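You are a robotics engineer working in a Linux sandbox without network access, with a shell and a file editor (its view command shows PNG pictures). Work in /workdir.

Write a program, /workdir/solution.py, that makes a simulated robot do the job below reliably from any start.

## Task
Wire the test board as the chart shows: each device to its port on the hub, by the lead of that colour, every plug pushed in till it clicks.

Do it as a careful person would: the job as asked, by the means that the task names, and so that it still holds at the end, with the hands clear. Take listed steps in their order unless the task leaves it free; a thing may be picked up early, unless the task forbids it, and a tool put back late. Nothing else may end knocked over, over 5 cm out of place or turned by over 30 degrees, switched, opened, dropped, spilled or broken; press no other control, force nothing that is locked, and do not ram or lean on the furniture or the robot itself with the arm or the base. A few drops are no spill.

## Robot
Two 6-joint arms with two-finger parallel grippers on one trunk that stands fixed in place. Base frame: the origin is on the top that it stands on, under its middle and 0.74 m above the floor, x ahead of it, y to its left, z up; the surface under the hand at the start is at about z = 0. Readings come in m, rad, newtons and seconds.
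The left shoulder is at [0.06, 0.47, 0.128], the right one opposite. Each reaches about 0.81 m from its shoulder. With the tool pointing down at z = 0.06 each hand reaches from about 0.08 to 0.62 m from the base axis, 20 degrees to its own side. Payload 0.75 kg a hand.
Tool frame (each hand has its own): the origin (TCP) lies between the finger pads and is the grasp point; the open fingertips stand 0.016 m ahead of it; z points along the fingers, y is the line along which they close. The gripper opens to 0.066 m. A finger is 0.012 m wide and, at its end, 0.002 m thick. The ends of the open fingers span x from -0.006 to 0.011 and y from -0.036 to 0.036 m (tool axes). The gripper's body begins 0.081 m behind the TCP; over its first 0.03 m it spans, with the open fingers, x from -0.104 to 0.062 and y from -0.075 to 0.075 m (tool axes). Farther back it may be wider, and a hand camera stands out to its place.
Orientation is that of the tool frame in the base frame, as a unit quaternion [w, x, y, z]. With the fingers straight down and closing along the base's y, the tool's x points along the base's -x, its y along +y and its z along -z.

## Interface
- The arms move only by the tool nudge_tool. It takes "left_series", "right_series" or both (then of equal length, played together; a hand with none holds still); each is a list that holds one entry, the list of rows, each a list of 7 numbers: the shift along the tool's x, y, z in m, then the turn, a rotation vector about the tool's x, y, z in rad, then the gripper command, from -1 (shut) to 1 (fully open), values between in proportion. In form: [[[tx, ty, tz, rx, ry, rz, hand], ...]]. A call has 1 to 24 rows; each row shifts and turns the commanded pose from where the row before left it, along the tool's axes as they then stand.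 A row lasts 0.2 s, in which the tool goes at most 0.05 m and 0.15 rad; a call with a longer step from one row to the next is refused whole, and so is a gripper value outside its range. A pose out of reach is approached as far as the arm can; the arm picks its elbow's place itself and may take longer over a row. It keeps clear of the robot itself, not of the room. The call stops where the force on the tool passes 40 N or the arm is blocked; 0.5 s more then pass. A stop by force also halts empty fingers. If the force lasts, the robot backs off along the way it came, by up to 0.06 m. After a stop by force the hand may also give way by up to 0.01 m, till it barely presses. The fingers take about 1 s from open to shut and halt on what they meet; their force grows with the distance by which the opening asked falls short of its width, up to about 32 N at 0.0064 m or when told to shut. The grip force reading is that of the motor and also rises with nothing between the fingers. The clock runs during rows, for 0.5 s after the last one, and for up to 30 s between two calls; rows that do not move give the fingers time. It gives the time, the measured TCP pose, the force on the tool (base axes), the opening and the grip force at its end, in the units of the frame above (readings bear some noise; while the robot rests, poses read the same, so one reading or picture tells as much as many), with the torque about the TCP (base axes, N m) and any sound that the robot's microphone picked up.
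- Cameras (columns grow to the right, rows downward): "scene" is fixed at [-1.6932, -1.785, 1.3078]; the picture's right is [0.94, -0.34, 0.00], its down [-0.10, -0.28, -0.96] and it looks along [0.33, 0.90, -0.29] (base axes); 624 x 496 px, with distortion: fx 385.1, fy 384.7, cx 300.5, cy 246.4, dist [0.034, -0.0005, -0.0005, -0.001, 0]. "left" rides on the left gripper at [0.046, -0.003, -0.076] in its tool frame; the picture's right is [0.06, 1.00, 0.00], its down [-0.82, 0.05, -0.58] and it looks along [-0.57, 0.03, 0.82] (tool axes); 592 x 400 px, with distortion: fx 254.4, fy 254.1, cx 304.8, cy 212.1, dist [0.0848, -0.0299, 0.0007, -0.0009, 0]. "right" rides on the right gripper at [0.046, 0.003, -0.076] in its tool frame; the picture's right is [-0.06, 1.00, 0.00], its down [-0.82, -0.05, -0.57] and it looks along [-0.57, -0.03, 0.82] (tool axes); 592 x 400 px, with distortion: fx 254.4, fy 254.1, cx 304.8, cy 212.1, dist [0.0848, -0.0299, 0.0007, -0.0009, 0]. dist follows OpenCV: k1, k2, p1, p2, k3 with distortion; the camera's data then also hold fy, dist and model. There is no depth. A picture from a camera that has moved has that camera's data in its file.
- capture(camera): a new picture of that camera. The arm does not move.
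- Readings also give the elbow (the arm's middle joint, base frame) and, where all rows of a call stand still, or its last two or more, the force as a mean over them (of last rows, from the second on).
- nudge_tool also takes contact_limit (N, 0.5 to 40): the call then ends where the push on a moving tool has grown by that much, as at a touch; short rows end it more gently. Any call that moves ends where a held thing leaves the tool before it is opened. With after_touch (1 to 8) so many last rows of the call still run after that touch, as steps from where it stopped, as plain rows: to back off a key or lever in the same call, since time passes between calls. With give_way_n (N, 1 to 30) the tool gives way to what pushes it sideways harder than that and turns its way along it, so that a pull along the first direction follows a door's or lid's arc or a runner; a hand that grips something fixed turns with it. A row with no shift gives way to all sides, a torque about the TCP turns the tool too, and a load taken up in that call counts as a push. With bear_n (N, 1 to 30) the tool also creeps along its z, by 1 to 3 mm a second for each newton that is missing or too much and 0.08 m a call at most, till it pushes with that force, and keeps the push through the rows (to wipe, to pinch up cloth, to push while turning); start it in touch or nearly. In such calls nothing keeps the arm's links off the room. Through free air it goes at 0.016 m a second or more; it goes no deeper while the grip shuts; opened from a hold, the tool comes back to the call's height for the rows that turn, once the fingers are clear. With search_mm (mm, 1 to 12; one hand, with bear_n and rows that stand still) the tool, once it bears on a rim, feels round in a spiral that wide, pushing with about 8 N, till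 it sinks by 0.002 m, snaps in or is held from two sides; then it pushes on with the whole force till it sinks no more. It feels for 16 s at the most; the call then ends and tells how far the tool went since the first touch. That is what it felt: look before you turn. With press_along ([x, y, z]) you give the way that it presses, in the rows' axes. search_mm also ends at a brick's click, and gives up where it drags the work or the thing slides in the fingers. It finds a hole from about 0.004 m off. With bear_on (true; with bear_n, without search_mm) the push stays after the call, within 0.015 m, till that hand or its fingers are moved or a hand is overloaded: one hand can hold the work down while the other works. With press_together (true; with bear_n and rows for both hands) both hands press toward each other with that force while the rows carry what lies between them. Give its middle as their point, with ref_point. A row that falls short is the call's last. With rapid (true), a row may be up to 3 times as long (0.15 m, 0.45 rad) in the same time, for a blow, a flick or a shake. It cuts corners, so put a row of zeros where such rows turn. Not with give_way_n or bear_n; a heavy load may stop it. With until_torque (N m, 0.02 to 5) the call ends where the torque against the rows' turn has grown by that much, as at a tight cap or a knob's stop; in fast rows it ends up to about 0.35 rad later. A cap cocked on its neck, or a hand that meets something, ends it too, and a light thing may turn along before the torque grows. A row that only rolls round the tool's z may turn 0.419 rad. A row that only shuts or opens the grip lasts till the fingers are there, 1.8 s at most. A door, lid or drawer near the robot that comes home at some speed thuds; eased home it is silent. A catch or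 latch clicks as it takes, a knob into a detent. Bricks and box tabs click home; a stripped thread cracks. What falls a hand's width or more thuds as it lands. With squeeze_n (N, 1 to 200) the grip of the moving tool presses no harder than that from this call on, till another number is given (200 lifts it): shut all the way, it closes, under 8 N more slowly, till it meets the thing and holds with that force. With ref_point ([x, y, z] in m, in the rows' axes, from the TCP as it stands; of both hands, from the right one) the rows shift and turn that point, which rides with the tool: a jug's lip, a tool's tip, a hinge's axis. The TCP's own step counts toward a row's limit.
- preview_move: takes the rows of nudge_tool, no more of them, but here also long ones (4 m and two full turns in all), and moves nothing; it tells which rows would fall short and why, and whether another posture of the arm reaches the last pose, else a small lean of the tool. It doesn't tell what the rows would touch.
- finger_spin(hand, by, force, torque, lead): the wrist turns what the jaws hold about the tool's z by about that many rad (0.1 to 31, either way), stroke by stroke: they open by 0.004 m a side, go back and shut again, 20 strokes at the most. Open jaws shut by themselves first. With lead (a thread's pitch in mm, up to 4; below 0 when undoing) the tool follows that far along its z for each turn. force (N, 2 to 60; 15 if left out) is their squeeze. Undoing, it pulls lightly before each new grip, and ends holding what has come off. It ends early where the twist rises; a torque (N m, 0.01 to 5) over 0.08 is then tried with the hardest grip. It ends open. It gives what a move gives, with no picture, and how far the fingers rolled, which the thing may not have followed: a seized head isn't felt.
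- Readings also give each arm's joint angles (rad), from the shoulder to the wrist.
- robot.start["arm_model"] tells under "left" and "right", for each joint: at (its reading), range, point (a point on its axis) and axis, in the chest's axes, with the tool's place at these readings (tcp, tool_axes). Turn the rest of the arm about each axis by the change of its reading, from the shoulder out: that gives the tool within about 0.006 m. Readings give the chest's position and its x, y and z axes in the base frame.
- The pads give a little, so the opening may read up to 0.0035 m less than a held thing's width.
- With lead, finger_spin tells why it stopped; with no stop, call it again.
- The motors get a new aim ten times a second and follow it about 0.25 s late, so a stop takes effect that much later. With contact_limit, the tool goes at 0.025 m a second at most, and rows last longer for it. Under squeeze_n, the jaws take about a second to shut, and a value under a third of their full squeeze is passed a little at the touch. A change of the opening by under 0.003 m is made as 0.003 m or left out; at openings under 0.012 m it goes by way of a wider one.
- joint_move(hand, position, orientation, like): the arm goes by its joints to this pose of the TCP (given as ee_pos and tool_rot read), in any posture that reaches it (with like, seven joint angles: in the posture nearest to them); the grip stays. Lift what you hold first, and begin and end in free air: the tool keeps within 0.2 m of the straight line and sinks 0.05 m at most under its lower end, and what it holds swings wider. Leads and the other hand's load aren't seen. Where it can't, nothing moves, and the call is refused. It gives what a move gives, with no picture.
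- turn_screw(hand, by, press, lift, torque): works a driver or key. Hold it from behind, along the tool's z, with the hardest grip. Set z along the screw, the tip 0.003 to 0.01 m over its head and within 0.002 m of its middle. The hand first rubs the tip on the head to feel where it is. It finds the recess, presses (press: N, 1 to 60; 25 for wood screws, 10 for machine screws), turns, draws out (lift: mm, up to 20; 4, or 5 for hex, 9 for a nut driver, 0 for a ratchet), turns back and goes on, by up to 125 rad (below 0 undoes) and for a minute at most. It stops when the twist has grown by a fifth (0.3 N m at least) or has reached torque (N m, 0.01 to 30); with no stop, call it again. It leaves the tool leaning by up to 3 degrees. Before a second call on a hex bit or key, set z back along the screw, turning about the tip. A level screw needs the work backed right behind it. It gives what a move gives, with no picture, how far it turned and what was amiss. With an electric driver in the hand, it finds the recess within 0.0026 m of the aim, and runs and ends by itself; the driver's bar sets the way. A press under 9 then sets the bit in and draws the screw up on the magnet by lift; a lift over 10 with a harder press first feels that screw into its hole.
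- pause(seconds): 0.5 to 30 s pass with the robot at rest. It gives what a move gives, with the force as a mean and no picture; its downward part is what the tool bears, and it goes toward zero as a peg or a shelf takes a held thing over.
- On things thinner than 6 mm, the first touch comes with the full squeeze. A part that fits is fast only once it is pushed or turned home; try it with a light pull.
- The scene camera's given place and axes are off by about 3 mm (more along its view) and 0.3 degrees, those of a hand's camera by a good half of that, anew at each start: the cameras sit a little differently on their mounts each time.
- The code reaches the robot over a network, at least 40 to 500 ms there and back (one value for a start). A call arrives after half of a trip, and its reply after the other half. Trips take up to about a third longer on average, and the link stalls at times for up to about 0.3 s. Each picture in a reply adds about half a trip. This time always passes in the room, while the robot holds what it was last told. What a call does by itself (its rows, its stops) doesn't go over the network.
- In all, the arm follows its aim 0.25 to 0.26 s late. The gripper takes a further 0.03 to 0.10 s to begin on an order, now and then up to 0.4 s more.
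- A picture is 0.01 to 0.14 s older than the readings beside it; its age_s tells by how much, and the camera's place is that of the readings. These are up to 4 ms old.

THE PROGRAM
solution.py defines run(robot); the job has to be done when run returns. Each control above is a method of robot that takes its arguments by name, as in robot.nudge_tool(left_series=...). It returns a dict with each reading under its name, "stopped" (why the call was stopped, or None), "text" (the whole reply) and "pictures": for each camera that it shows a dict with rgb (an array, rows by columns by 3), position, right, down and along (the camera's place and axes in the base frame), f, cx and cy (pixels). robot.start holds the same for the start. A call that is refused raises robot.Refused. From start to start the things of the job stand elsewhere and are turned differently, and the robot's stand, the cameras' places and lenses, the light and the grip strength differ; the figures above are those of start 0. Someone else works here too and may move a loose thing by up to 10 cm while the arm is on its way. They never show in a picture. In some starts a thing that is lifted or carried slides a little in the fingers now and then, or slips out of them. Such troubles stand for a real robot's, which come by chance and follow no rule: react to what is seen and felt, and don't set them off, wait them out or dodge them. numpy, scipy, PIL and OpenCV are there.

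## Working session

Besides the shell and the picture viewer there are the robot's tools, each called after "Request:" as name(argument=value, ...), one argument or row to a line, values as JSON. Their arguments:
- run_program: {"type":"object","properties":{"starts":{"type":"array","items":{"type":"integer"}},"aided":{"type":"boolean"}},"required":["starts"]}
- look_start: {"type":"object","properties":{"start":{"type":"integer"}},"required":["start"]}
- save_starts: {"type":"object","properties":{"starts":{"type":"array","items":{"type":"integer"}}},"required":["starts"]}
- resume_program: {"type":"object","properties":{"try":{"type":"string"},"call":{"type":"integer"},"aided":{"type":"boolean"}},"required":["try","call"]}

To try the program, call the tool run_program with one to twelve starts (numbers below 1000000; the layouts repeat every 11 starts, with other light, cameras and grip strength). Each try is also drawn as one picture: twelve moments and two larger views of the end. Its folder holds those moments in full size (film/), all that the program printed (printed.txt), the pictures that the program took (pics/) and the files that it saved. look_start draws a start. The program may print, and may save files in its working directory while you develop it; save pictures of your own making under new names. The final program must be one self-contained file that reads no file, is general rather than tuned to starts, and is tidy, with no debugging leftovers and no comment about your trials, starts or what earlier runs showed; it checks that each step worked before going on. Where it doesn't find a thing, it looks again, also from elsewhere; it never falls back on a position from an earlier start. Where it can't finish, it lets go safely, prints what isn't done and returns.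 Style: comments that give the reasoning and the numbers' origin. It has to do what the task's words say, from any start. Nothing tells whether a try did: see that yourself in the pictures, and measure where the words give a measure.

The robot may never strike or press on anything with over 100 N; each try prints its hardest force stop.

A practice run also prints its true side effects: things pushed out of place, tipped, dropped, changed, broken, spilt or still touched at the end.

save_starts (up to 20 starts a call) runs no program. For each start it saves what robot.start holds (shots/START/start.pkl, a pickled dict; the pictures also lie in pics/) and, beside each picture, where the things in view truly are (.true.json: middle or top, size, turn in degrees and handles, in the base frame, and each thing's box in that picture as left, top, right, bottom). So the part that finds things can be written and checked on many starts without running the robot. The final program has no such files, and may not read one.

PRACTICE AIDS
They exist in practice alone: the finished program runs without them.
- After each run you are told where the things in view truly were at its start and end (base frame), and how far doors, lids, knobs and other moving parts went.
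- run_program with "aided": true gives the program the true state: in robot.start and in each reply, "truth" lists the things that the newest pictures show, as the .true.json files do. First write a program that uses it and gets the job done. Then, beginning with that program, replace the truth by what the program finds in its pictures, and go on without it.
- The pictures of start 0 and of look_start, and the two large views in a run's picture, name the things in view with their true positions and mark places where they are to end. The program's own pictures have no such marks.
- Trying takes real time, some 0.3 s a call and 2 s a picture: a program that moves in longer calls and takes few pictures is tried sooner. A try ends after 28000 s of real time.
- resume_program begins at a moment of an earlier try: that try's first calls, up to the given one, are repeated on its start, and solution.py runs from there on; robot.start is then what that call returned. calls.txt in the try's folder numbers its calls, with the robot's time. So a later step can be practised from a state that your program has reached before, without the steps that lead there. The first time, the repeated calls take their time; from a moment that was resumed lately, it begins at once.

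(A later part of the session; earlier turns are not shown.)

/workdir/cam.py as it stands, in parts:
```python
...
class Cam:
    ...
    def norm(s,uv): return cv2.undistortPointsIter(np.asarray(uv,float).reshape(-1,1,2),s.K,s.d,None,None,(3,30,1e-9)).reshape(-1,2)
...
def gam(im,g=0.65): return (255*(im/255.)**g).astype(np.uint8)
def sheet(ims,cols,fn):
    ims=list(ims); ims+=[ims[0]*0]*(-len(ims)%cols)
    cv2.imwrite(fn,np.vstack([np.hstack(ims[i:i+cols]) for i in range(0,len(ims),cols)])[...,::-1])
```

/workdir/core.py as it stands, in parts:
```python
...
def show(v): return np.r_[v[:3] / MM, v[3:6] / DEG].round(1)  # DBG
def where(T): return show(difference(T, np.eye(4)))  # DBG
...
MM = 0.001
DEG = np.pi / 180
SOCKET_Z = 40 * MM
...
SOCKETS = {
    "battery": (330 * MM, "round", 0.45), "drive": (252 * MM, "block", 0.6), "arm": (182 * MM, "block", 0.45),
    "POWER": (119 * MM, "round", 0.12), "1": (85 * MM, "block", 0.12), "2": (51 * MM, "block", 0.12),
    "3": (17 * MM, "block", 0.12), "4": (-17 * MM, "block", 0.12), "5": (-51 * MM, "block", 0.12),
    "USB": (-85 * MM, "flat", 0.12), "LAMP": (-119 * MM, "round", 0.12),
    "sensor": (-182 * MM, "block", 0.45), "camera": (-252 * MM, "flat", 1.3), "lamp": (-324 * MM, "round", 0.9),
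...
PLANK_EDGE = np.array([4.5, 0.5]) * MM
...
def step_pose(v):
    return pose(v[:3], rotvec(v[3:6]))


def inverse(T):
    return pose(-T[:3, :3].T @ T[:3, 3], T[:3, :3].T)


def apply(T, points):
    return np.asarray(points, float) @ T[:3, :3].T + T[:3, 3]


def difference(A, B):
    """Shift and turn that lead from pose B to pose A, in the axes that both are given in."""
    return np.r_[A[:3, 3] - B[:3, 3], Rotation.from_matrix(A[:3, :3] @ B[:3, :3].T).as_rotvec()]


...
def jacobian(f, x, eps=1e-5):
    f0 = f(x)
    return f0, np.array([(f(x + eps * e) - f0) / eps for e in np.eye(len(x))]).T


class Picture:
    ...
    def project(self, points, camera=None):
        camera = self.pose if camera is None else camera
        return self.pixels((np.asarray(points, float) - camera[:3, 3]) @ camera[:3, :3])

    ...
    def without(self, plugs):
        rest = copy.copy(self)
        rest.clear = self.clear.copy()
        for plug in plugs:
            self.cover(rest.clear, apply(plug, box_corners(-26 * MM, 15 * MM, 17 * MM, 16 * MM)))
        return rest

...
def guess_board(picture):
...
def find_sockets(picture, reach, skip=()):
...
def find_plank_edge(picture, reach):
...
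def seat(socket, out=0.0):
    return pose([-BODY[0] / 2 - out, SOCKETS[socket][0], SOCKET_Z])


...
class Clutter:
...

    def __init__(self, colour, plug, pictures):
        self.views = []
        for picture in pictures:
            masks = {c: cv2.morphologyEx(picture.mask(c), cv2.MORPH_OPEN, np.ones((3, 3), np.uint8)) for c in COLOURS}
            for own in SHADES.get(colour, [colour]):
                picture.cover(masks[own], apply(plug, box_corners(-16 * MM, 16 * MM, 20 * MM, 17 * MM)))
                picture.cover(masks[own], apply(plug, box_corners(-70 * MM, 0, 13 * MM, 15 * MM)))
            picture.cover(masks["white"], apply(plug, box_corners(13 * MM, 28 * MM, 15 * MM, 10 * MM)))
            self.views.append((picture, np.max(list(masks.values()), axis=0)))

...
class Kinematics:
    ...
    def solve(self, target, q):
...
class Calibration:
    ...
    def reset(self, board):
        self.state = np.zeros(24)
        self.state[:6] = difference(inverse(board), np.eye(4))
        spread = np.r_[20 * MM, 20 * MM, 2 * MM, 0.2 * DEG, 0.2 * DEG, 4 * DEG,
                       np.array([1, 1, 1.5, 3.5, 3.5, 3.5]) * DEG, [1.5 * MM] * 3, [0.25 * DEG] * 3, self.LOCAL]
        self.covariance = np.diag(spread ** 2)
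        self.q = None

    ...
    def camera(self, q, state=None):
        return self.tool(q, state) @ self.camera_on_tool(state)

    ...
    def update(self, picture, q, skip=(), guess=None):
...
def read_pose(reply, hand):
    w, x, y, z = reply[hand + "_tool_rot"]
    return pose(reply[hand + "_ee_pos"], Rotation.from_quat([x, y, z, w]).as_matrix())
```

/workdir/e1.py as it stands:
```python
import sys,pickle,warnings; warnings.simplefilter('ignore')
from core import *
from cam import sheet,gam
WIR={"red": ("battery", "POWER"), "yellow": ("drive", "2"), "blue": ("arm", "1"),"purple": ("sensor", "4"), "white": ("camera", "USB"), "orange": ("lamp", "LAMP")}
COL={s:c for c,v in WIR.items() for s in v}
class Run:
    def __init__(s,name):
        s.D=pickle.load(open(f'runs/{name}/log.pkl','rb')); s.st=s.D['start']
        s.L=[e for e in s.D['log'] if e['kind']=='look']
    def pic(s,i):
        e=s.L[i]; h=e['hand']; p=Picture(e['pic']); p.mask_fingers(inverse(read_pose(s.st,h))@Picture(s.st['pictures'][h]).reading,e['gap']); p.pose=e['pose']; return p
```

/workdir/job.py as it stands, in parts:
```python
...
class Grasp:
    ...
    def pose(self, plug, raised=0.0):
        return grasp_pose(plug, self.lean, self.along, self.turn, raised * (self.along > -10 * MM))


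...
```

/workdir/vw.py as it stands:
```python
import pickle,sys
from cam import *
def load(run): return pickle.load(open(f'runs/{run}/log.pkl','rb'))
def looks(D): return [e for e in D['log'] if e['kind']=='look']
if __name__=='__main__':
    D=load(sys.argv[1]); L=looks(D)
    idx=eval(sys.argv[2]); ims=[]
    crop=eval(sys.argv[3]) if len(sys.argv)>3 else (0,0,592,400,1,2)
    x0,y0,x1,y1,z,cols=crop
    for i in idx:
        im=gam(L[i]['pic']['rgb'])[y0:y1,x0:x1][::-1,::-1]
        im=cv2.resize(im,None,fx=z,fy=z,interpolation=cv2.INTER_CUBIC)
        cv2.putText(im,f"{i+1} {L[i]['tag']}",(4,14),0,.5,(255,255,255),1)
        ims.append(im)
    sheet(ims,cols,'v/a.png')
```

```bash
cd /workdir && for s in 4 6 3; do echo "--- $s"; cut -c1-330 runs/012_start$s/notes.txt | grep -v "seen\|board\|calibrate"; done; echo --- 9; grep -v "board\|calibrate" runs/012_start9/notes.txt | head -60 | cut -c1-250
```

```text
--- 4
12 ===== purple sensor [-48.4 -17.7   6.3  -0.   -0.2   1. ] 03:54:22
12 plan right [12. -1.  0. 28.] clutter 0.0 plain 0.0
12 plan right [12. -1.  0. 28.] clutter 0.0 plain 0.0
13    again [ 0.6  0.1 -0.2  0.1  0.2  0. ] 0.96
13 plan right [12. -1.  0. 28.] clutter 0.0 plain 0.0
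13    settled 0 [ 0.7  0.1 -0.7 -0.3  0.1  0.2] [1.6 1.5 2.6]
13    settled 0 [-0.2  0.2  0.4 -0.3  0.1  0.2] [0.4 2.2 6.1]
13 grip 0.0139 [   1.    -1.4   14.3    0.3 -168.    -0. ]
13    back 0 [0.0, 0.0, 0.0, 0.0, 0.0]
14    look front ['sensor'] [ 0.4  0.3  0.3 -0.   0.   0. ]
14    held [-1.2 -0.1 -0.2 -0.2  0.1  0.1] 0.91 [-1.4 -0.2 -0.1 -0.1  1.1  0. ] 0.91 
14    settled 0 [-1.4 -0.4 -0.3  0.   0.3 -0.2] [-7.7 -4.2 -0.1]
14    push 7 [-10.3  -0.2  -0.4   0.    0.3  -0.2] [-7.1 -4.   0.1] 31
14    push 12 [-8.3 -0.1 -0.2  0.2  0.1  0.1] [-11.   -3.4  -3.9] 31
14    push 17 [-4.7 -0.2 -0.5  0.1 -0.4  0.1] [-17.4  -3.1  -4.2] 31
14 HEARD snap
14    push 21 [ 1.3 -0.2 -0.4  0.3 -0.2 -0. ] [-14.8   0.8  -3.1] 31
14    eased [ 1.2  0.  -0.6  0.4 -0.2 -0.2] [1.4 1.1 0.6]
14 ===== purple 4 [-48.8  44.4   6.7   1.2   0.4   1.8] 03:55:22
14 plan right [12. -1.  0. 28.] clutter 0.0 plain 0.0
14 plan right [12. -1.  0. 28.] clutter 0.0 plain 0.0
15    again [0. 0. 0. 0. 0. 0.] 0.0
15 FAILED ('purple',) the plug is no longer where it was
15 ===== purple 4 [-52.4  31.2   6.3  -0.8  -0.2  41.9] 03:55:34
15 plan right [12. -1.  0. 28.] clutter 0.0 plain 0.0
15 plan right [12. -1.  0. 28.] clutter 0.0 plain 0.0
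16    again [-0.2  0.1 -0.1  0.   0.1  0.2] 1.0
16 plan right [12. -1.  0. 28.] clutter 0.0 plain 0.0
16    settled 0 [ 0.4  0.1  0.3 -0.1 -0.1  0. ] [0.1 1.6 3.6]
16    settled 0 [-1.  -0.6 -0.3 -0.3  0.2  0.1] [-6.9 -8.   3.1]
16 grip 0.0139 [   1.     0.1   13.8    0.1 -168.1   -0.8]
16    back 0 [0.0, 0.0, 0.0, 0.0, 0.0]
17    look front ['4'] [ 0.4  0.2  0.3 -0.   0.   0. ]
17    held [-0.9  0.3 -0.1  0.3  0.  -0.3] 0.93 [-0.9  0.3 -0.2  0.4  0.7 -0.3] 0.93 
17    settled 0 [-0.2 -0.3 -0.6  0.   0.  -0.2] [ -8.7 -10.2  -1.4]
17    push 7 [-9.8  0.2 -0.5  0.  -0.1 -0.2] [ -9.2 -10.9  -0.8] 17
17    push 12 [-4.7 -0.4 -0.3  0.3 -0.2 -0.1] [-15.7  -7.9  -1.5] 17
17    push 17 [-2.4 -0.6 -0.2 -0.2  0.   0.2] [-23.3 -11.2  -2.2] 17
17 HEARD snap
17    push 21 [ 2.1 -0.4  0.  -0.  -0.2 -0.1] [-27.9 -10.1  -1.3] 17
17    eased [ 1.9  0.1 -0.2 -0.  -0.2 -0.1] [0.8 2.4 3. ]
18    stands sensor -1.5 0.02 0.91 -0.5 0.96
19    stands 4 -1.5 0.03 0.92 -0.3 1.0
19 INSPECTED {} open set() unchecked set()
not done: [] []
--- 6
15 ===== purple 4 [-129.4  -46.6    6.5   -0.    -0.1   -2.3] 03:54:38
15 plan right [12. -1.  0. 28.] clutter 0.0 plain 0.0
15 plan right [12. -1.  0. 28.] clutter 0.0 plain 0.0
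16    again [ 0.3 -0.  -0.5  0.5  0.3  0.2] 1.0
16 plan right [12. -1.  0. 28.] clutter 0.0 plain 0.0
16    settled 0 [-0.3 -0.1  0.2 -0.2 -0.1 -0.1] [-0.2  1.3  2.6]
16    settled 0 [ 0.2 -0.  -0.2 -0.1  0.2 -0.1] [0.4 1.8 3. ]
16 grip 0.0138 [   0.7    0.    12.2   -0.  -167.8    0.7]
16    back 0 [0.0, 0.0, 0.0, 0.0, 0.0]
17    look front ['4'] [-0.1 -0.2 -0.1  0.   0.  -0. ]
17    held [-0.1  0.5  0.3  0.3  0.3 -0.1] 0.96 [-0.1  0.5  0.2  0.3  1.7 -0.1] 0.96 
17    settled 3 [-0.7  0.3 -0.9 -0.1  0.3  0.1] [-1.8 -0.6 -0.2]
17    push 7 [-10.7   0.1  -0.5   0.    0.3   0.1] [-9.2 -9.9 -1.7] 17
17    push 12 [-8.  -0.5 -0.3  0.   0.   0.2] [-14.8  -9.1  -3.7] 17
17    push 17 [-4.2 -0.9 -0.4  0.2 -0.1 -0.1] [-21.1  -9.9  -2.9] 17
17 HEARD snap
17    push 21 [ 0.8 -1.3 -0.6 -0.1  0.1 -0.1] [-26.8 -10.7  -2.2] 17
17    eased [ 1.  -0.3 -0.8  0.1 -0.1 -0. ] [-2.1 -1.7  1.1]
18 ===== purple sensor [-122.5 -107.1    6.6    0.7   -0.2  -40.9] 03:55:44
18 plan right [12. -1.  0. 28.] clutter 0.0 plain 0.0
18 plan right [12. -5.  0. 21.] clutter 0.01 plain 0.07
19    again [ 0.8 -0.2 -0.5  0.1  0.5 -0.8] 0.98
19 plan right [12. -1.  0. 21.] clutter 0.01 plain 0.07
19    settled 0 [ 0.1  1.8  0.9  0.8 -0.2  0.3] [0.8 1.5 3.2]
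19    settled 0 [-0.   1.2  0.  -0.1 -0.2  0.2] [1.2 1.4 3.3]
19 grip 0.0138 [   0.6   -0.6   13.9    0.4 -167.3    0.5]
19    back 0 [0.0, 0.0, 0.0, 0.0, 0.01]
20    look front ['sensor'] [ 0.2 -0.1  0.2 -0.  -0.  -0.1]
20    held [-0.5  0.7  0.3 -0.3  0.2  0.7] 0.98 [-0.7  0.6  0.7 -0.1  0.8  0.6] 0.96 
20    settled 0 [-1.1  0.7 -0.4  0.2  0.1  0. ] [-6.4 -3.6  0.4]
20    push 7 [-11.1   0.6  -0.1  -0.    0.2  -0.1] [-6.5 -4.3  0.5] 31
20    push 12 [-8.5 -0.5 -0.3  0.1  0.1  0. ] [-3.5  3.3 -1.2] 31
20    push 17 [-4.9 -0.6 -0.2  0.   0.2 -0.3] [-16.9  -4.1  -3.2] 31
20 HEARD snap
20    push 21 [-0.3 -0.7 -0.   0.  -0.1 -0.3] [-16.9  -1.2  -4.3] 31
20    eased [ 0.3 -0.2 -0.2  0.3 -0.2 -0.4] [-2.7 -2.2 -2.4]
21    stands sensor -1.5 0.03 0.91 -0.2 1.0
22    stands 4 -1.5 0.03 0.9 -0.5 0.98
22 INSPECTED {} open set() unchecked set()
not done: [] []
--- 3
12 ===== purple 4 [-67.9 -22.    6.5   2.5  -0.7 -19.9] 03:54:24
12 plan right [12. -1.  0. 28.] clutter 0.0 plain 0.0
12 plan right [12. -1.  0. 28.] clutter 0.0 plain 0.0
13    again [ 0.4 -0.2 -0.8 -0.4  0.6 -1.2] 1.0
13 plan right [12. -1.  0. 28.] clutter 0.0 plain 0.0
13    settled 1 [ 1.3 -1.7 -1.7 -0.4 -0.3 -0.2] [-0.3 -2.  -2.9]
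13    settled 1 [ 0.4  0.3  0.4 -0.1 -0.  -0. ] [-0.7 -1.5 -1.6]
13 grip 0.0137 [   1.6   -0.4   15.5    0.1 -167.7    3.2]
13    back 0 [0.0, 0.0, 0.0, 0.0, 0.0]
14    look front ['4'] [-0.   0.4 -0.1  0.   0.  -0. ]
14    held [-0.7 -0.5 -0.3  0.1 -0.1  0. ] 0.84 [-0.7 -0.5 -0.3  0.1  0.1  0. ] 0.84 
14    settled 1 [ 0.1  0.8  0.2 -0.   0.2 -0.2] [-0.3  2.8 -0.1]
14    push 7 [-10.6  -0.8  -0.9  -0.2   0.2   0.3] [-4.5 -4.9  0.4] 25
14    push 12 [-9.2 -0.2 -0.9 -0.1  0.   0.4] [-8.3 -3.7 -3.7] 25
14    push 17 [-8.7  0.6 -0.7  0.   0.1  0.3] [-15.1  -1.4  -6. ] 25
14    push 21 [-4.1  0.8  0.   0.2 -0.   0.1] [-15.1   4.2  -8.6] 25
14    push 24 [-3.4  1.   0.3  0.1  0.1  0.5] [-22.9   1.7  -8.1] 25
14    push 26 [-2.5  0.9  0.4  0.2 -0.   0.7] [-21.4   7.8  -4.5] 25
14 STOPPED stopped in row 3 (right hand): the arm was blocked; the commanded pose is now the measured one [-18.4 -17.2  55.1]
16    look front ['4'] [ 0.   0.1  0.  -0.   0.   0. ]
16    held [ 0.4  0.1  0.5  0.1  0.5 -0.7] 0.91 [ 0.4  0.1 -0.   0.2  3.7 -0.7] 0.89 
16    settled 3 [-0.3  0.7 -0.8  0.2  0.2  0.1] [ 4.2  6.7 -1.1]
16    push 7 [-10.7  -0.9  -0.8  -0.    0.1   0.2] [-4.1 -5.   0.2] 25
16    push 12 [-8.4  0.6 -0.4 -0.1  0.   0.2] [-8.2 -2.2 -2.3] 25
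16    push 17 [-6.8  0.9 -0.4  0.1  0.   0.1] [-12.    1.3  -7.2] 25
16    push 21 [-4.9  0.8  0.2  0.2  0.1  0.6] [-17.8   3.7  -6.8] 25
16    push 24 [-4.6  1.1  0.3  0.3  0.1  0.6] [-20.5   2.5  -6. ] 25
16 STOPPED stopped in row 4 (right hand): the arm was blocked; the commanded pose is now the measured one [-20.2 -16.9  55.5]
17 put down [-90. -17.   7.] 0.18
18 ===== purple 4 [-90.4 -15.9   6.5   0.1  -0.1  -5.1] 03:56:37
18 plan right [12. -1.  0. 28.] clutter 0.0 plain 0.0
18 plan right [12. -1.  0. 28.] clutter 0.0 plain 0.0
19    again [ 0.2 -0.2 -0.3  0.4  0.2 -0.7] 1.0
19 plan right [12. -1.  0. 28.] clutter 0.0 plain 0.0
19    settled 0 [ 1.2  1.   0.3  0.2 -0.3  0.2] [-0.2  1.3  2.8]
19    settled 1 [-0.9  0.5 -0.7  0.   0.1  0. ] [ 0.1  1.4 -1.4]
19 grip 0.0137 [   0.2    0.5   13.2   -0.2 -168.     1.1]
19    back 0 [0.0, 0.0, 0.0, 0.0, 0.0]
20    look front ['4'] [-0.  -0.2 -0.1 -0.  -0.  -0. ]
20    held [-0.9 -0.5  0.2  0.1  0.1  0.3] 0.91 [-1.2 -0.5  0.6  0.1 -0.2  0.3] 0.91 
20    settled 0 [-1.4  0.1 -0.4  0.1 -0.  -0.2] [-3.9 -4.6  1.3]
20    push 7 [-11.2   0.1   0.6   0.1  -0.1  -0.2] [-3.6 -6.  -0.1] 25
20    push 12 [-5.4 -0.  -0.   0.4 -0.1 -0.2] [-5.5 -0.3  0.1] 25
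20    push 17 [-3.4  0.3  0.1 -0.   0.1  0.1] [-15.6  -2.8  -2.5] 25
20    push 21 [-2.7  0.5  0.2 -0.   0.1  0.3] [-18.7  -0.3  -0.8] 25
20 HEARD snap
20    push 24 [ 1.3  0.5  0.1  0.3 -0.1  0.1] [-19.9   4.   -0.9] 25
20    eased [ 1.3 -0.6 -0.   0.2 -0.  -0.1] [-2.  -2.2 -1.8]
21 ===== purple sensor [-86.6 -83.    6.5   2.8  -0.6 -21.9] 03:57:42
21 plan right [12. -1.  0. 28.] clutter 0.0 plain 0.0
21 plan right [12. -1.  0. 28.] clutter 0.0 plain 0.0
22    again [ 0.   0.  -0.2  0.1  0.3 -1.6] 1.0
22 plan right [12. -1.  0. 28.] clutter 0.0 plain 0.0
22    settled 0 [1.4 0.9 0.7 0.2 0.  0.2] [-1.   0.7  3.8]
22    settled 0 [-0.9  0.6  0.8 -0.2 -0.1  0.3] [0.  0.8 2.5]
22 grip 0.0137 [   0.5   -0.3   14.     0.7 -167.6    4.1]
22    back 0 [0.0, 0.0, 0.0, 0.0, 0.0]
23    look front ['sensor'] [-0.2  0.2 -0.3  0.  -0.   0. ]
23    held [-0.5 -0.5  0.4 -0.5  0.3  0.4] 0.8 [-0.9 -0.5  0.8 -0.5  2.1  0.4] 0.8 
23    settled 1 [ 0.3  0.4 -0.2  0.3  0.1 -0.3] [-1.7 -2.1 -1.2]
23    push 7 [-10.7   0.5  -1.   -0.   -0.1   0.2] [-5.  -3.   0.1] 50
23    push 12 [-10.    0.5  -0.6  -0.1   0.2   0.4] [-6.6  1.7 -6.8] 50
23    push 17 [-9.6  0.8 -0.5  0.2  0.2  0.3] [-10.9   4.2  -9.5] 50
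23    push 21 [-9.5  1.  -0.4  0.2  0.2  0.3] [-15.5   4.8  -8.7] 50
23    push 24 [-5.2  0.4  0.7  0.3 -0.4  0.9] [-13.7   7.7 -12.5] 50
23    push 26 [-3.8  0.6  1.   0.5 -0.4  0.9] [-27.2   0.5  -6.2] 50
23    push 27 [-1.   0.8  0.9  0.4 -0.3  0.9] [-29.    0.   -6.2] 50
23 HEARD snap
23    eased [ 1.2  0.1  0.8  0.5 -0.3  0.5] [0.4 0.8 2.8]
24    stands sensor -1.5 0.02 0.9 -0.7 0.98
25    stands 4 -1.5 0.03 0.91 -0.7 0.96
25 INSPECTED {} open set() unchecked set()
not done: [] []
--- 9
13    seen purple [-109.   -29.3    6.6    1.1  -13.5] 0.96
14    look view ['USB', 'LAMP', 'lamp'] [ 1.6  1.   0.5  0.1  0.  -0.1]
15    seen purple [-123.2  -89.     6.7   -0.4  -11.7] 0.93
16    seen purple [-120.3  -93.3    1.   -11.2  -15. ] 0.95 [-108.9  -29.4    6.6    0.1  -12.9] 0.96
16 ===== purple 4 [-108.9  -29.4    6.6    0.1    0.1  -12.9] 03:55:00
16 plan right [12. -1.  0. 28.] clutter 0.0 plain 0.0
16 plan right [12. -1.  0. 28.] clutter 0.0 plain 0.0
17    again [ 0.3 -0.  -0.4  0.5  0.  -0.4] 1.0
17 plan right [12. -1.  0. 28.] clutter 0.0 plain 0.0
17    settled 0 [-0.2  0.7  1.1 -0.1 -0.4 -0. ] [0.2 1.7 3.6]
17    settled 0 [-0.1  0.1 -0.5 -0.1 -0.1 -0.1] [-0.5  1.2  2.7]
17 grip 0.014 [   1.     0.3   13.2    0.2 -167.8    1.2]
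17    back 0 [0.0, 0.0, 0.0, 0.0, 0.0]
18    look front ['4'] [-0.3  0.1 -0.5 -0.   0.   0.1]
18    held [-1.1  0.5 -0.2  0.2 -0.   0.5] 0.75 [-1.3  0.5  0.3  0.2 -1.1  0.5] 0.77 
18    settled 0 [ 0.7  0.6  0.   0.1 -0.1  0.2] [ -6.9 -11.2  -0.4]
18    push 7 [-9.7  0.1  0.2 -0.2  0.  -0. ] [-5.5 -6.1 -0.7] 15
18    push 12 [-6.4 -0.4 -0.4  0.1  0.2  0.1] [-7.7 -2.2 -2.5] 15
18    push 17 [-2.9 -0.3 -0.3 -0.2  0.1 -0.2] [-9.2  4.1  2.4] 15
18 HEARD snap
18 STOPPED stopped in row 7 (right hand): the arm was blocked; the commanded pose is now the measured one [-14.7 -18.1  52.9]
19    seen purple [-107.  -103.6    6.4    1.2  -46. ] 0.95
19 ===== purple sensor [-107.  -103.6    6.4    1.2   -0.5  -46. ] 03:55:57
19 plan right [12. -1.  0. 28.] clutter 0.0 plain 0.0
19 plan right [12. -1.  0. 28.] clutter 0.0 plain 0.0
20    again [ 0.3 -0.6 -0.9  0.2  0.3 -1.6] 1.0
20 plan right [12. -1.  0. 28.] clutter 0.0 plain 0.0
20    settled 0 [-0.6  0.4  1.9 -0.2 -0.7  0.1] [0.9 0.1 2.8]
20    settled 0 [ 0.1  0.   0.6  0.2 -0.3  0.1] [0.8 1.1 3.7]
20 grip 0.014 [   1.4    0.    14.9    0.5 -167.6    1.5]
20    back 0 [0.0, 0.0, 0.0, 0.0, 0.0]
21    look front ['sensor'] [-0.2  0.  -0.1 -0.  -0.  -0. ]
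21    held [-1.2  1.  -0.1 -0.1  0.   0.6] 0.75 [-1.4  1.   0.2 -0.2 -0.   0.7] 0.74 
21    settled 1 [-0.1 -0.5 -0.5  0.1  0.1 -0.2] [-3.4 -4.8 -1. ]
21    push 7 [-10.9   1.4   0.1   0.    0.1  -0.2] [-6.9 -4.3  0.4] 27
21    push 12 [-7.4 -0.4 -0.3  0.5 -0.1  0.1] [-1.9  5.7  0.7] 27
21    push 17 [-4.3 -0.4 -0.3  0.3 -0.2 -0. ] [-15.1  -3.4  -4.6] 27
21    push 21 [-2.5 -0.3 -0.3  0.1  0.1 -0. ] [-22.7  -4.9  -1.2] 27
21    push 24 [-0.5 -0.6 -0.2  0.1  0.2 -0. ] [-24.2  -2.1  -4.3] 27
21 HEARD snap
21    push 26 [ 1.7 -0.5 -0.2  0.2  0.2  0. ] [-29.9  -6.   -2. ] 27
21    eased [ 2.  -0.  -0.3  0.5  0.2 -0.3] [-2.5 -1.9  1.2]
22    stands sensor -2.0 0.04 0.92 -0.7 1.0
23    stands 4 -2.0 0.49 0.97 -2.0 0.0
23 INSPECTED {} open {'4'} unchecked set()
37 FAILED ('purple',) no loose plug found
51 FAILED ('purple',) no loose plug found
65 FAILED ('purple',) no loose plug found
79 FAILED ('purple',) no loose plug found
93 FAILED ('purple',) no loose plug found
107 FAILED ('purple',) no loose plug found
108    stands sensor -2.0 0.04 0.92 -0.7 0.98
108 INSPECTED {} open {'4'} unchecked set()
122 FAILED ('purple',) no loose plug found
136 FAILED ('purple',) no loose plug found
150 FAILED ('purple',) no loose plug found
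164 FAILED ('purple',) no loose plug found
178 FAILED ('purple',) no loose plug found
192 FAILED ('purple',) no loose plug found
193    stands sensor -2.0 0.03 0.91 -0.6 1.0
```

```bash
cd /workdir && cat > s6.py <<'E'
from e1 import *
for name in sys.argv[1:]:
    R=Run(name); K={h:Kinematics(R.st['arm_model'][h],pose(R.st['chest position'])) for h in('left','right')}
    prev=None
    for e in R.D['log']:
        if e['kind']!='move': continue
        r=e['reply'];h=e['hand']; T=read_pose(r,h); d=difference(e['command'],T)
        q=np.array(r[h+'_joint angles'])[K[h].JOINTS]
        if 0.045<np.linalg.norm(d[:3])<.1 and np.linalg.norm(e['tool'][2,3]-.055)<.01:
            print(name,round(r['time']),round(np.linalg.norm(d[:3])*1e3),round(np.linalg.norm(d[3:])*57,1),(K[h].solve(e['command'],q)-K[h].solve(T,q))*1e3,r[h+'_ft_force'],(r['stopped'] or '')[:18],r.get('heard',''))
E
python s6.py 012_start3 012_start4 012_start6 012_start9 011_start0 | head -50; python vw.py 012_start9 "[15,17,21,22]" "(0,0,592,400,1,2)"
```

```text
012_start3 97 56 5.8 [-112.6997  -14.2222  -20.4217  -50.7046  -10.6492   -5.0095] [-22.9, 1.7, -8.1]  
012_start3 98 64 6.7 [-128.0957  -17.4343  -13.3312  -59.3052  -10.8657    1.9509] [-21.4, 7.8, -4.5]  
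012_start3 100 66 7.0 [-134.7202  -14.4491  -18.0889  -60.2667  -12.5023    0.455 ] [-0.6, -4.0, -3.1] stopped in row 3 ( 
012_start3 118 46 5.0 [-90.4596 -15.6449  -9.1052 -51.0901  -4.1126   6.5002] [-17.8, 3.7, -6.8]  
012_start3 120 58 6.2 [-114.7234  -12.711   -10.1518  -64.1615   -6.0532    8.5366] [-20.5, 2.5, -6.0]  
012_start3 122 65 7.0 [-129.3057  -15.5828   -6.7338  -71.146    -9.0682   10.5821] [-2.0, -4.9, -2.5] stopped in row 4 ( 
012_start3 159 46 4.7 [-94.4983  -2.3438  -7.9621 -46.0234 -12.7083   1.6015] [-18.7, -0.3, -0.8]  
012_start3 161 53 5.5 [-108.2249   -6.5262   -3.9626  -55.1552   -7.8925    4.1344] [-19.9, 4.0, -0.9]  snap
012_start4 115 47 4.5 [-68.9395  -5.3887  -9.1311 -30.0468 -28.6863  -0.2265] [-23.3, -11.2, -2.2]  
012_start4 117 63 6.0 [-94.2797  -9.5483  -8.0146 -39.2857 -33.2488   1.337 ] [-27.9, -10.1, -1.3]  snap
012_start6 89 46 4.2 [-68.1303  -1.8249 -13.9098 -31.9055 -16.7116  -0.7521] [-21.1, -9.9, -2.9]  
012_start6 91 62 5.6 [-91.1241  -7.8211 -10.14   -42.977  -29.3879  -1.9171] [-26.8, -10.7, -2.2]  snap
012_start9 98 51 4.6 [-75.8039 -12.8601  11.2356 -33.7478 -30.2014   3.0915] [-9.2, 4.1, 2.4]  
012_start9 99 66 5.9 [-99.4341 -10.81    -2.3108 -39.059  -33.6935  -1.7201] [-23.8, -9.6, -0.4]  
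012_start9 101 62 7.9 [-84.2021 -23.063   25.3877 -66.9637 -47.6391  50.2323] [0.4, 0.9, -1.9] stopped in row 7 ( snap
012_start9 133 51 5.2 [-85.7941   4.0405 -40.6388 -44.6223 -17.801    1.3183] [-24.2, -2.1, -4.3]  
012_start9 134 57 6.0 [-93.776    5.6719 -45.7663 -53.6605 -18.8706   7.2329] [-29.9, -6.0, -2.0]  snap
011_start0 177 52 5.0 [-92.9377  -3.8678 -17.5038 -45.2259  -0.6675   0.6308] [-18.0, 0.0, -5.7]  snap
011_start0 212 47 4.4 [-93.3145   1.269  -11.7125 -43.0405  -6.3668  -2.0424] [-17.7, 0.0, -2.3]  
011_start0 214 55 5.4 [-105.2336    1.7252  -19.6563  -54.0926   -0.745     2.8311] [-24.4, -1.5, -6.0]  snap
011_start0 326 68 6.3 [-110.5684  -10.1359  -15.628   -48.6845   -1.9496    2.6156] [-16.6, 0.4, -6.0]  
011_start0 328 85 7.9 [-138.5006  -11.7492  -19.8304  -62.4732   -7.4436    1.1707] [0.4, 0.4, -1.4] stopped in row 7 ( 
011_start0 345 49 4.6 [-81.0571   1.5895  -8.3004 -37.407   -9.7027   2.9622] [-16.2, -5.1, -1.4]  
011_start0 347 67 6.2 [-107.0668  -11.0216  -15.5974  -50.2271    0.9803    3.0871] [-16.7, 0.8, -8.4]  snap
011_start0 492 48 4.5 [-88.7951   1.141  -16.9925 -40.9196  -8.5155   1.422 ] [-19.9, 4.7, -1.0]  snap
011_start0 555 60 5.7 [-101.5245   -6.7737  -19.9156  -45.9784  -11.7292    1.6859] [-20.8, 6.9, -7.7]  
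011_start0 557 68 6.4 [-115.0255   -4.6397  -14.5601  -59.3585  -24.1608    2.7539] [-25.7, 8.3, -1.7]  snap
```

View /workdir/v/a.png

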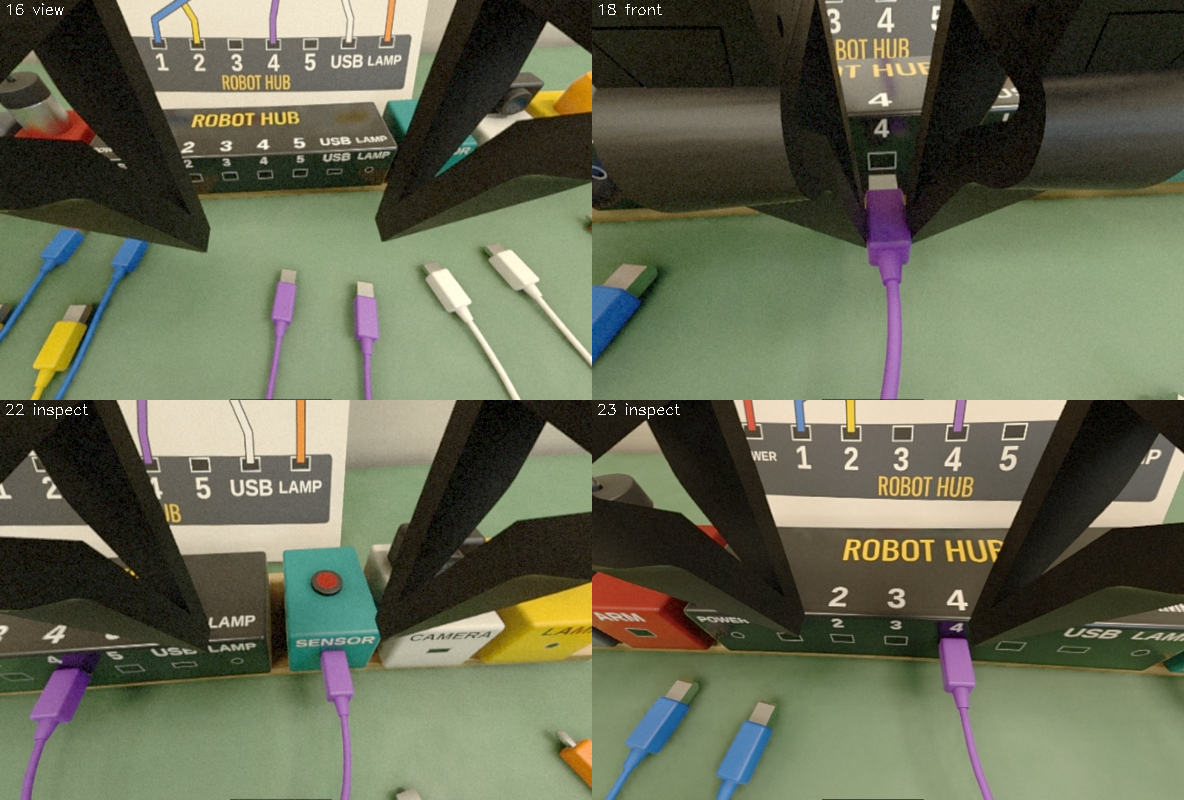

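```bash
cd /workdir && grep "board\|calibrate\|chart" runs/012_start*/notes.txt | cut -c1-170 | head -40; cat > ov.py <<'E'
from e1 import *
R=Run(sys.argv[1]); ims=[]
for i in eval(sys.argv[2]):
    p=R.pic(i); im=gam(p.rgb.astype(np.uint8)).copy()
    for n,(y,_,_) in SOCKETS.items(): cv2.circle(im,tuple(np.int32(p.project([0,y,SOCKET_Z]).round())),2,(255,0,255),-1)
    for y in np.arange(-.36,.36,.02): cv2.circle(im,tuple(np.int32(p.project([PLANK_EDGE[0],y,PLANK_EDGE[1]]).round())),1,(255,0,0),-1)
    im=im[::-1,::-1].copy(); cv2.putText(im,f"{i+1} {R.L[i]['tag']} {R.L[i]['hand']}",(4,14),0,.5,(255,255,255),1); ims.append(im)
sheet(ims,2,'v/a.png')
E
python ov.py 012_start9 "[1,2,3,4,7,22]"
```

```text
runs/012_start3/notes.txt:1 board left 33 7 [ 305.  -104.8    0.     0.     0.    -3.5]
runs/012_start3/notes.txt:2 board left 45 10 [322.  -84.3   0.    0.    0.   -2.4]
runs/012_start3/notes.txt:4    look calibrate ['arm', 'POWER', '1', '2'] [-3.6 -1.5  1.   0.6  0.3 -0.3]
runs/012_start3/notes.txt:5    look calibrate ['drive', 'arm'] [ 2.3  0.2  2.3 -0.   0.1  0.1]
runs/012_start3/notes.txt:6 board right 50 12 [315.8 -90.5   0.    0.    0.    0.7]
runs/012_start3/notes.txt:7 board right 45 9 [ 325.7 -109.7    0.     0.     0.     2.2]
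runs/012_start3/notes.txt:9    look calibrate ['5', 'USB', 'LAMP', 'sensor'] [-0.9 -0.8 -1.5 -0.3 -0.1 -0.1]
runs/012_start4/notes.txt:1 board left 42 8 [507.  -54.4   0.    0.    0.   -2.2]
runs/012_start4/notes.txt:2 board left 49 10 [528.9 -47.4   0.    0.    0.    1. ]
runs/012_start4/notes.txt:4    look calibrate ['arm', 'POWER', '1', '2'] [ 1.5 -0.6  1.2 -0.3  0.1 -0.1]
runs/012_start4/notes.txt:5    look calibrate ['drive', 'arm'] [ 1.8  0.4  1.  -0.1 -0.1  0.1]
runs/012_start4/notes.txt:6 board right 51 10 [498.2 -40.4   0.    0.    0.   -1. ]
runs/012_start4/notes.txt:7 board right 47 10 [537.6 -65.6   0.    0.    0.    0.3]
runs/012_start4/notes.txt:9    look calibrate ['5', 'USB', 'LAMP', 'sensor'] [-0.9  1.2  1.2 -0.4 -0.  -0. ]
runs/012_start4/notes.txt:10    look calibrate ['sensor', 'camera'] [ 0.7 -1.5  0.  -0.3 -0.  -0.1]
runs/012_start6/notes.txt:1 board left 41 8 [482.4 -58.2   0.    0.    0.    4. ]
runs/012_start6/notes.txt:2 board left 47 10 [531.4 -48.8   0.    0.    0.    4.3]
runs/012_start6/notes.txt:4    look calibrate ['arm', 'POWER', '1', '2', '5'] [ 6.   0.3  2.1 -0.8 -0.3  0.1]
runs/012_start6/notes.txt:5    look calibrate ['drive', 'arm'] [ 2.1  0.7  0.8  0.1 -0.   0.1]
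runs/012_start6/notes.txt:6 board right 45 7 [478.9 -10.9   0.    0.    0.    1. ]
runs/012_start6/notes.txt:7 board right 49 10 [514.4 -42.6   0.    0.    0.    3.3]
runs/012_start6/notes.txt:9    look calibrate ['5', 'USB', 'LAMP', 'sensor'] [-3.2  1.7  1.5 -0.6  0.2  0.1]
runs/012_start9/notes.txt:1 board left 43 11 [427.9 -22.6   0.    0.    0.    7.3]
runs/012_start9/notes.txt:2 board left 43 9 [480.6   2.3   0.    0.    0.    6.7]
runs/012_start9/notes.txt:4    look calibrate ['arm', 'POWER', '1', '2', '5'] [ 9.2  2.1  1.1 -1.4 -0.6  0.2]
runs/012_start9/notes.txt:5    look calibrate ['drive', 'arm'] [ 1.9  0.4  0.7 -0.1 -0.   0. ]
runs/012_start9/notes.txt:6 board right 35 7 [470.5   4.6   0.    0.    0.    1.8]
runs/012_start9/notes.txt:7 board right 47 4 [476.6  -6.3   0.    0.    0.    1.9]
runs/012_start9/notes.txt:8 board right 30 6 [486.9   7.7   0.    0.    0.   -0.8]
runs/012_start9/notes.txt:9 board right 45 9 [459.7  13.6   0.    0.    0.    2.3]
runs/012_start9/notes.txt:11    look calibrate ['5', 'USB', 'LAMP', 'sensor'] [ 1.7 -0.1  0.6  0.1 -0.   0. ]
```

View /workdir/v/a.png

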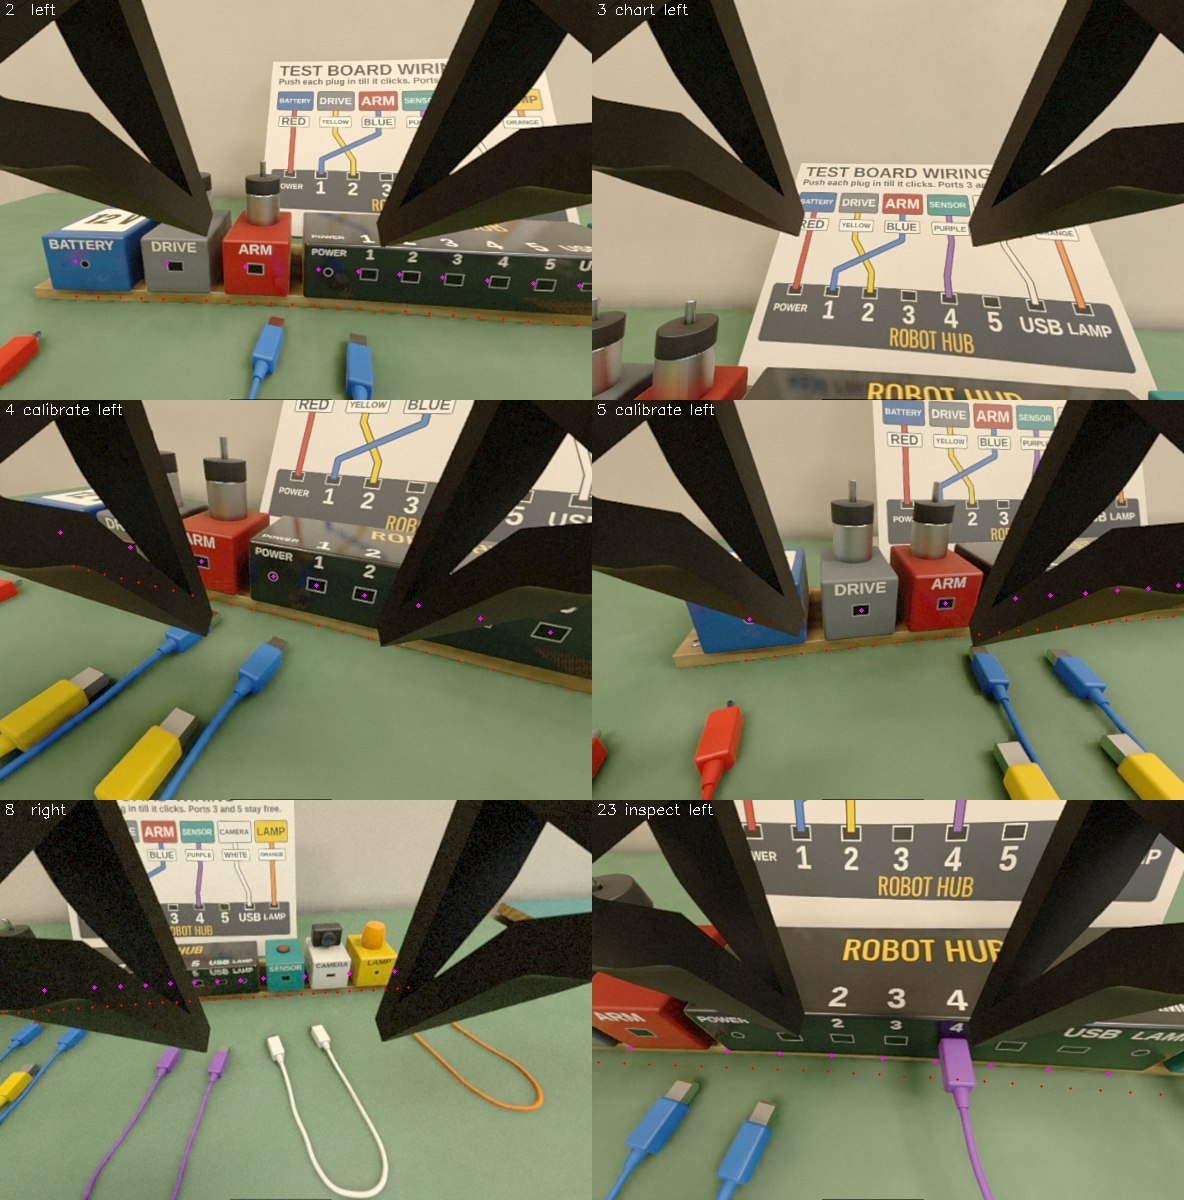

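```bash
cd /workdir && cat > e4.py <<'E'
from e1 import *
import core
def replay(R,h,skip=(),verbose=True):
    st=R.st; K=Kinematics(st['arm_model'][h],pose(st['chest position'])); mount=inverse(read_pose(st,h))@Picture(st['pictures'][h]).reading
    cal=Calibration(K,mount)
    for i,e in enumerate(R.L):
        if e['hand']!=h or e['tag'] in skip or i>int(sys.argv[3]): continue
        p=R.pic(i); G=None
        if e['tag']=='':
            s,B,G=guess_board(p); cal.reset(B)
        before=cal.camera(e['q']); p.pose=before
        on=apply(inverse(before),[0,np.clip(before[1,3],-.33,.33),SOCKET_Z]); _,J=jacobian(lambda s:apply(cal.camera(e['q'],s),on),cal.state); sig=np.sqrt(np.diag(J@cal.covariance@J.T))
        r=p.without([seat(s) for s in e.get('seated',[])])
        u=cal.update(r,e['q'],e.get('seated',[]),guess=G)
        print(i+1,e['tag'],len(u),'sig',sig/MM,'moved',(apply(r.pose,on)-apply(before,on))/MM,'dq',cal.state[6:12]/DEG,show(cal.state[:6]))
if __name__=='__main__':
    R=Run(sys.argv[1]); replay(R,sys.argv[2]); print(); replay(R,sys.argv[2],('chart',))
E
python e4.py 012_start9 left 24
```

```text
1  11 sig [30.0451 46.6417 21.3669] moved [-31.2994 -17.4564   9.5592] dq [ 0.1678  0.789  -0.2254 -1.5291  3.6698  1.77  ] [-453.2    9.8    0.     0.    -0.    -4.2]
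2  9 sig [26.1511 46.3266 18.417 ] moved [24.4457  6.9015  4.8795] dq [-0.4787  0.54    0.065  -1.9709  4.7397  2.9294] [-462.7   22.7   -0.2    0.     0.    -6.3]
3 chart 0 sig [4.7536 4.5474 1.3418] moved [-0.0139 -0.001   0.0003] dq [-0.4787  0.54    0.065  -1.9709  4.7397  2.9294] [-462.7   22.7   -0.2    0.     0.    -6.3]
4 calibrate 5 sig [4.9097 1.4893 1.6985] moved [10.1469  0.3529  2.9425] dq [-0.5825  0.4155  0.0375 -2.0868  1.3945 -1.1142] [-450.5    2.3   -0.5    0.    -0.    -1.1]
5 calibrate 2 sig [1.9216 0.9399 1.5163] moved [1.9863 0.3663 0.8223] dq [-0.7654  0.636  -0.2275 -1.867   1.4138 -1.0276] [-451.6    4.9   -0.5    0.    -0.1   -1.5]
23 inspect 0 sig [1.4892 1.0397 0.9384] moved [-0.0619 -0.0775  0.0871] dq [-0.7654  0.636  -0.2275 -1.867   1.4138 -1.0276] [-451.6    4.9   -0.5    0.    -0.1   -1.5]

1  11 sig [30.0451 46.6417 21.3669] moved [-31.2994 -17.4564   9.5592] dq [ 0.1678  0.789  -0.2254 -1.5291  3.6698  1.77  ] [-453.2    9.8    0.     0.    -0.    -4.2]
2  9 sig [26.1511 46.3266 18.417 ] moved [24.4457  6.9015  4.8795] dq [-0.4787  0.54    0.065  -1.9709  4.7397  2.9294] [-462.7   22.7   -0.2    0.     0.    -6.3]
4 calibrate 5 sig [4.8891 1.3993 1.6252] moved [10.1417  0.3504  2.9465] dq [-0.564   0.4192  0.0265 -2.0798  1.3922 -1.1393] [-450.3    2.2   -0.5    0.    -0.    -1. ]
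5 calibrate 2 sig [1.8951 0.9366 1.4917] moved [1.9741 0.3606 0.7969] dq [-0.7523  0.6327 -0.2292 -1.8646  1.4054 -1.054 ] [-451.4    4.7   -0.6    0.    -0.1   -1.5]
23 inspect 0 sig [1.4573 1.0225 0.9071] moved [-0.0626 -0.0778  0.0913] dq [-0.7523  0.6327 -0.2292 -1.8646  1.4054 -1.054 ] [-451.4    4.7   -0.6    0.    -0.1   -1.5]
```

```bash
cd /workdir && cat > e5.py <<'E'
from e1 import *
from scipy.optimize import least_squares
np.set_printoptions(precision=1, suppress=True, linewidth=190)
R=Run('012_start9'); h='left'; st=R.st
K=Kinematics(st['arm_model'][h],pose(st['chest position'])); mount=inverse(read_pose(st,h))@Picture(st['pictures'][h]).reading
cal=Calibration(K,mount)
obs={}
def feats(p,reach):
    s,e=find_sockets(p,reach),find_plank_edge(p,min(reach,.009))
    return (np.array([a[1] for a in s for _ in(0,1)]+[a[0] for a in e]),np.array([a[2] for a in s for _ in(0,1)]+[a[1] for a in e]),np.array([n for _ in s for n in((1,0),(0,1))]+[a[2] for a in e],float),np.r_[[.25]*2*len(s),[.7]*len(e)]),[a[0] for a in s]
for i in (0,1,3,4,22):
    p=R.pic(i)
    if i<2: p.pose=guess_board(p)[2]
    if i==22: p.pose=pose([.018,-.004,0])@p.pose
    for reach in (.012,.005,.003):
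        (P,U,N,S),names=feats(p,reach); T=p.pose
        r=least_squares(lambda v:np.r_[((p.project(P,T@step_pose(v))-U)*N).sum(1)/S,v/np.r_[[.02]*3,[.05]*3]],np.zeros(6),loss='cauchy',x_scale=.01); p.pose=T@step_pose(r.x)
    print(i+1,names,len(P),'res',np.median(np.abs(r.fun[:-6])).round(2),where(p.pose)[:3],R.L[i]['q'])
    obs[i]=(p,P,U,N,S)
cal.reset(pose([.45,0,0])); prior=cal.state.copy(); sp=np.sqrt(np.diag(cal.covariance))
def fit(I):
    def res(v):
        out=[(v[:18]-prior[:18])/sp[:18]]
        for k,i in enumerate(I):
            p,P,U,N,S=obs[i]; l=v[18+6*k:24+6*k]
            out+=[l/cal.LOCAL,np.clip(((p.project(P,cal.camera(R.L[i]['q'],np.r_[v[:18],l]))-U)*N).sum(1)/S,-1e3,1e3)]
        return np.concatenate(out)
    r=least_squares(res,np.r_[prior[:18],np.zeros(6*len(I))],x_scale=.01); r=least_squares(res,r.x,x_scale=.01,loss='soft_l1')
    print(I,'dq',r.x[6:12]/DEG,show(r.x[:6]),'mount',show(r.x[12:18]),'cost',round(r.cost))
    for i in obs:
        T=obs[i][0].pose; on=apply(inverse(T),[0,T[1,3],.04]); C=cal.camera(R.L[i]['q'],np.r_[r.x[:18],np.zeros(6)]); print('   ',i+1,(apply(C,on)-apply(T,on))/MM,show(difference(C,T)))
fit([1,3,4]); fit([0,1,3,4]); fit([0,1,3,4,22])
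E
python e5.py
```

```text
1 ['battery', 'drive', 'arm', 'POWER', '1', '3', '4', '5', 'USB', 'LAMP', 'sensor'] 47 res 0.12 [-320.   158.7  231.4] [ 1.5 -0.1  1.9 -0.6  1.3  1.6]
2 ['battery', 'drive', 'arm', 'POWER', '1', '2', '3', '4', '5', 'USB'] 39 res 0.11 [-197.6  147.7  164.8] [ 1.2  0.1  2.  -0.8  1.   1.6]
4 ['arm', 'POWER', '1', '2', '5'] 18 res 0.07 [-162.4   59.3  131.9] [ 1.1  0.4  1.5 -0.4  1.1  1.6]
5 ['drive', 'arm'] 13 res 0.02 [-164.7  276.1  144.4] [ 0.7 -0.1  2.3 -0.3  0.6  0.8]Traceback (most recent call last):
  File "/workdir/e5.py", line 17, in <module>
    r=least_squares(lambda v:np.r_[((p.project(P,T@step_pose(v))-U)*N).sum(1)/S,v/np.r_[[.02]*3,[.05]*3]],np.zeros(6),loss='cauchy',x_scale=.01); p.pose=T@step_pose(r.x)
    return func(*args, **kwargs)
    vector_fun = VectorFunction(
        fun_wrapped,
    ...<6 lines>...
        workers=workers
    )
    self._update_fun()
    ~~~~~~~~~~~~~~~~^^
    self.f = self.fun_wrapped(xp_copy(self.x))
             ~~~~~~~~~~~~~~~~^^^^^^^^^^^^^^^^^
    return np.atleast_1d(self.fun(x))
                         ~~~~~~~~^^^
    return self.f(x, *self.args, **self.kwargs)
           ~~~~~~^^^^^^^^^^^^^^^^^^^^^^^^^^^^^^
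  File "/workdir/e5.py", line 17, in <lambda>
    r=least_squares(lambda v:np.r_[((p.project(P,T@step_pose(v))-U)*N).sum(1)/S,v/np.r_[[.02]*3,[.05]*3]],np.zeros(6),loss='cauchy',x_scale=.01); p.pose=T@step_pose(r.x)
                                     ~~~~~~~~~^^^^^^^^^^^^^^^^^^
  File "/workdir/core.py", line 96, in project
    return self.pixels((np.asarray(points, float) - camera[:3, 3]) @ camera[:3, :3])
                        ~~~~~~~~~~~~~~~~~~~~~~~~~~^~~~~~~~~~~~~~~
ValueError: operands could not be broadcast together with shapes (0,) (3,) 
```

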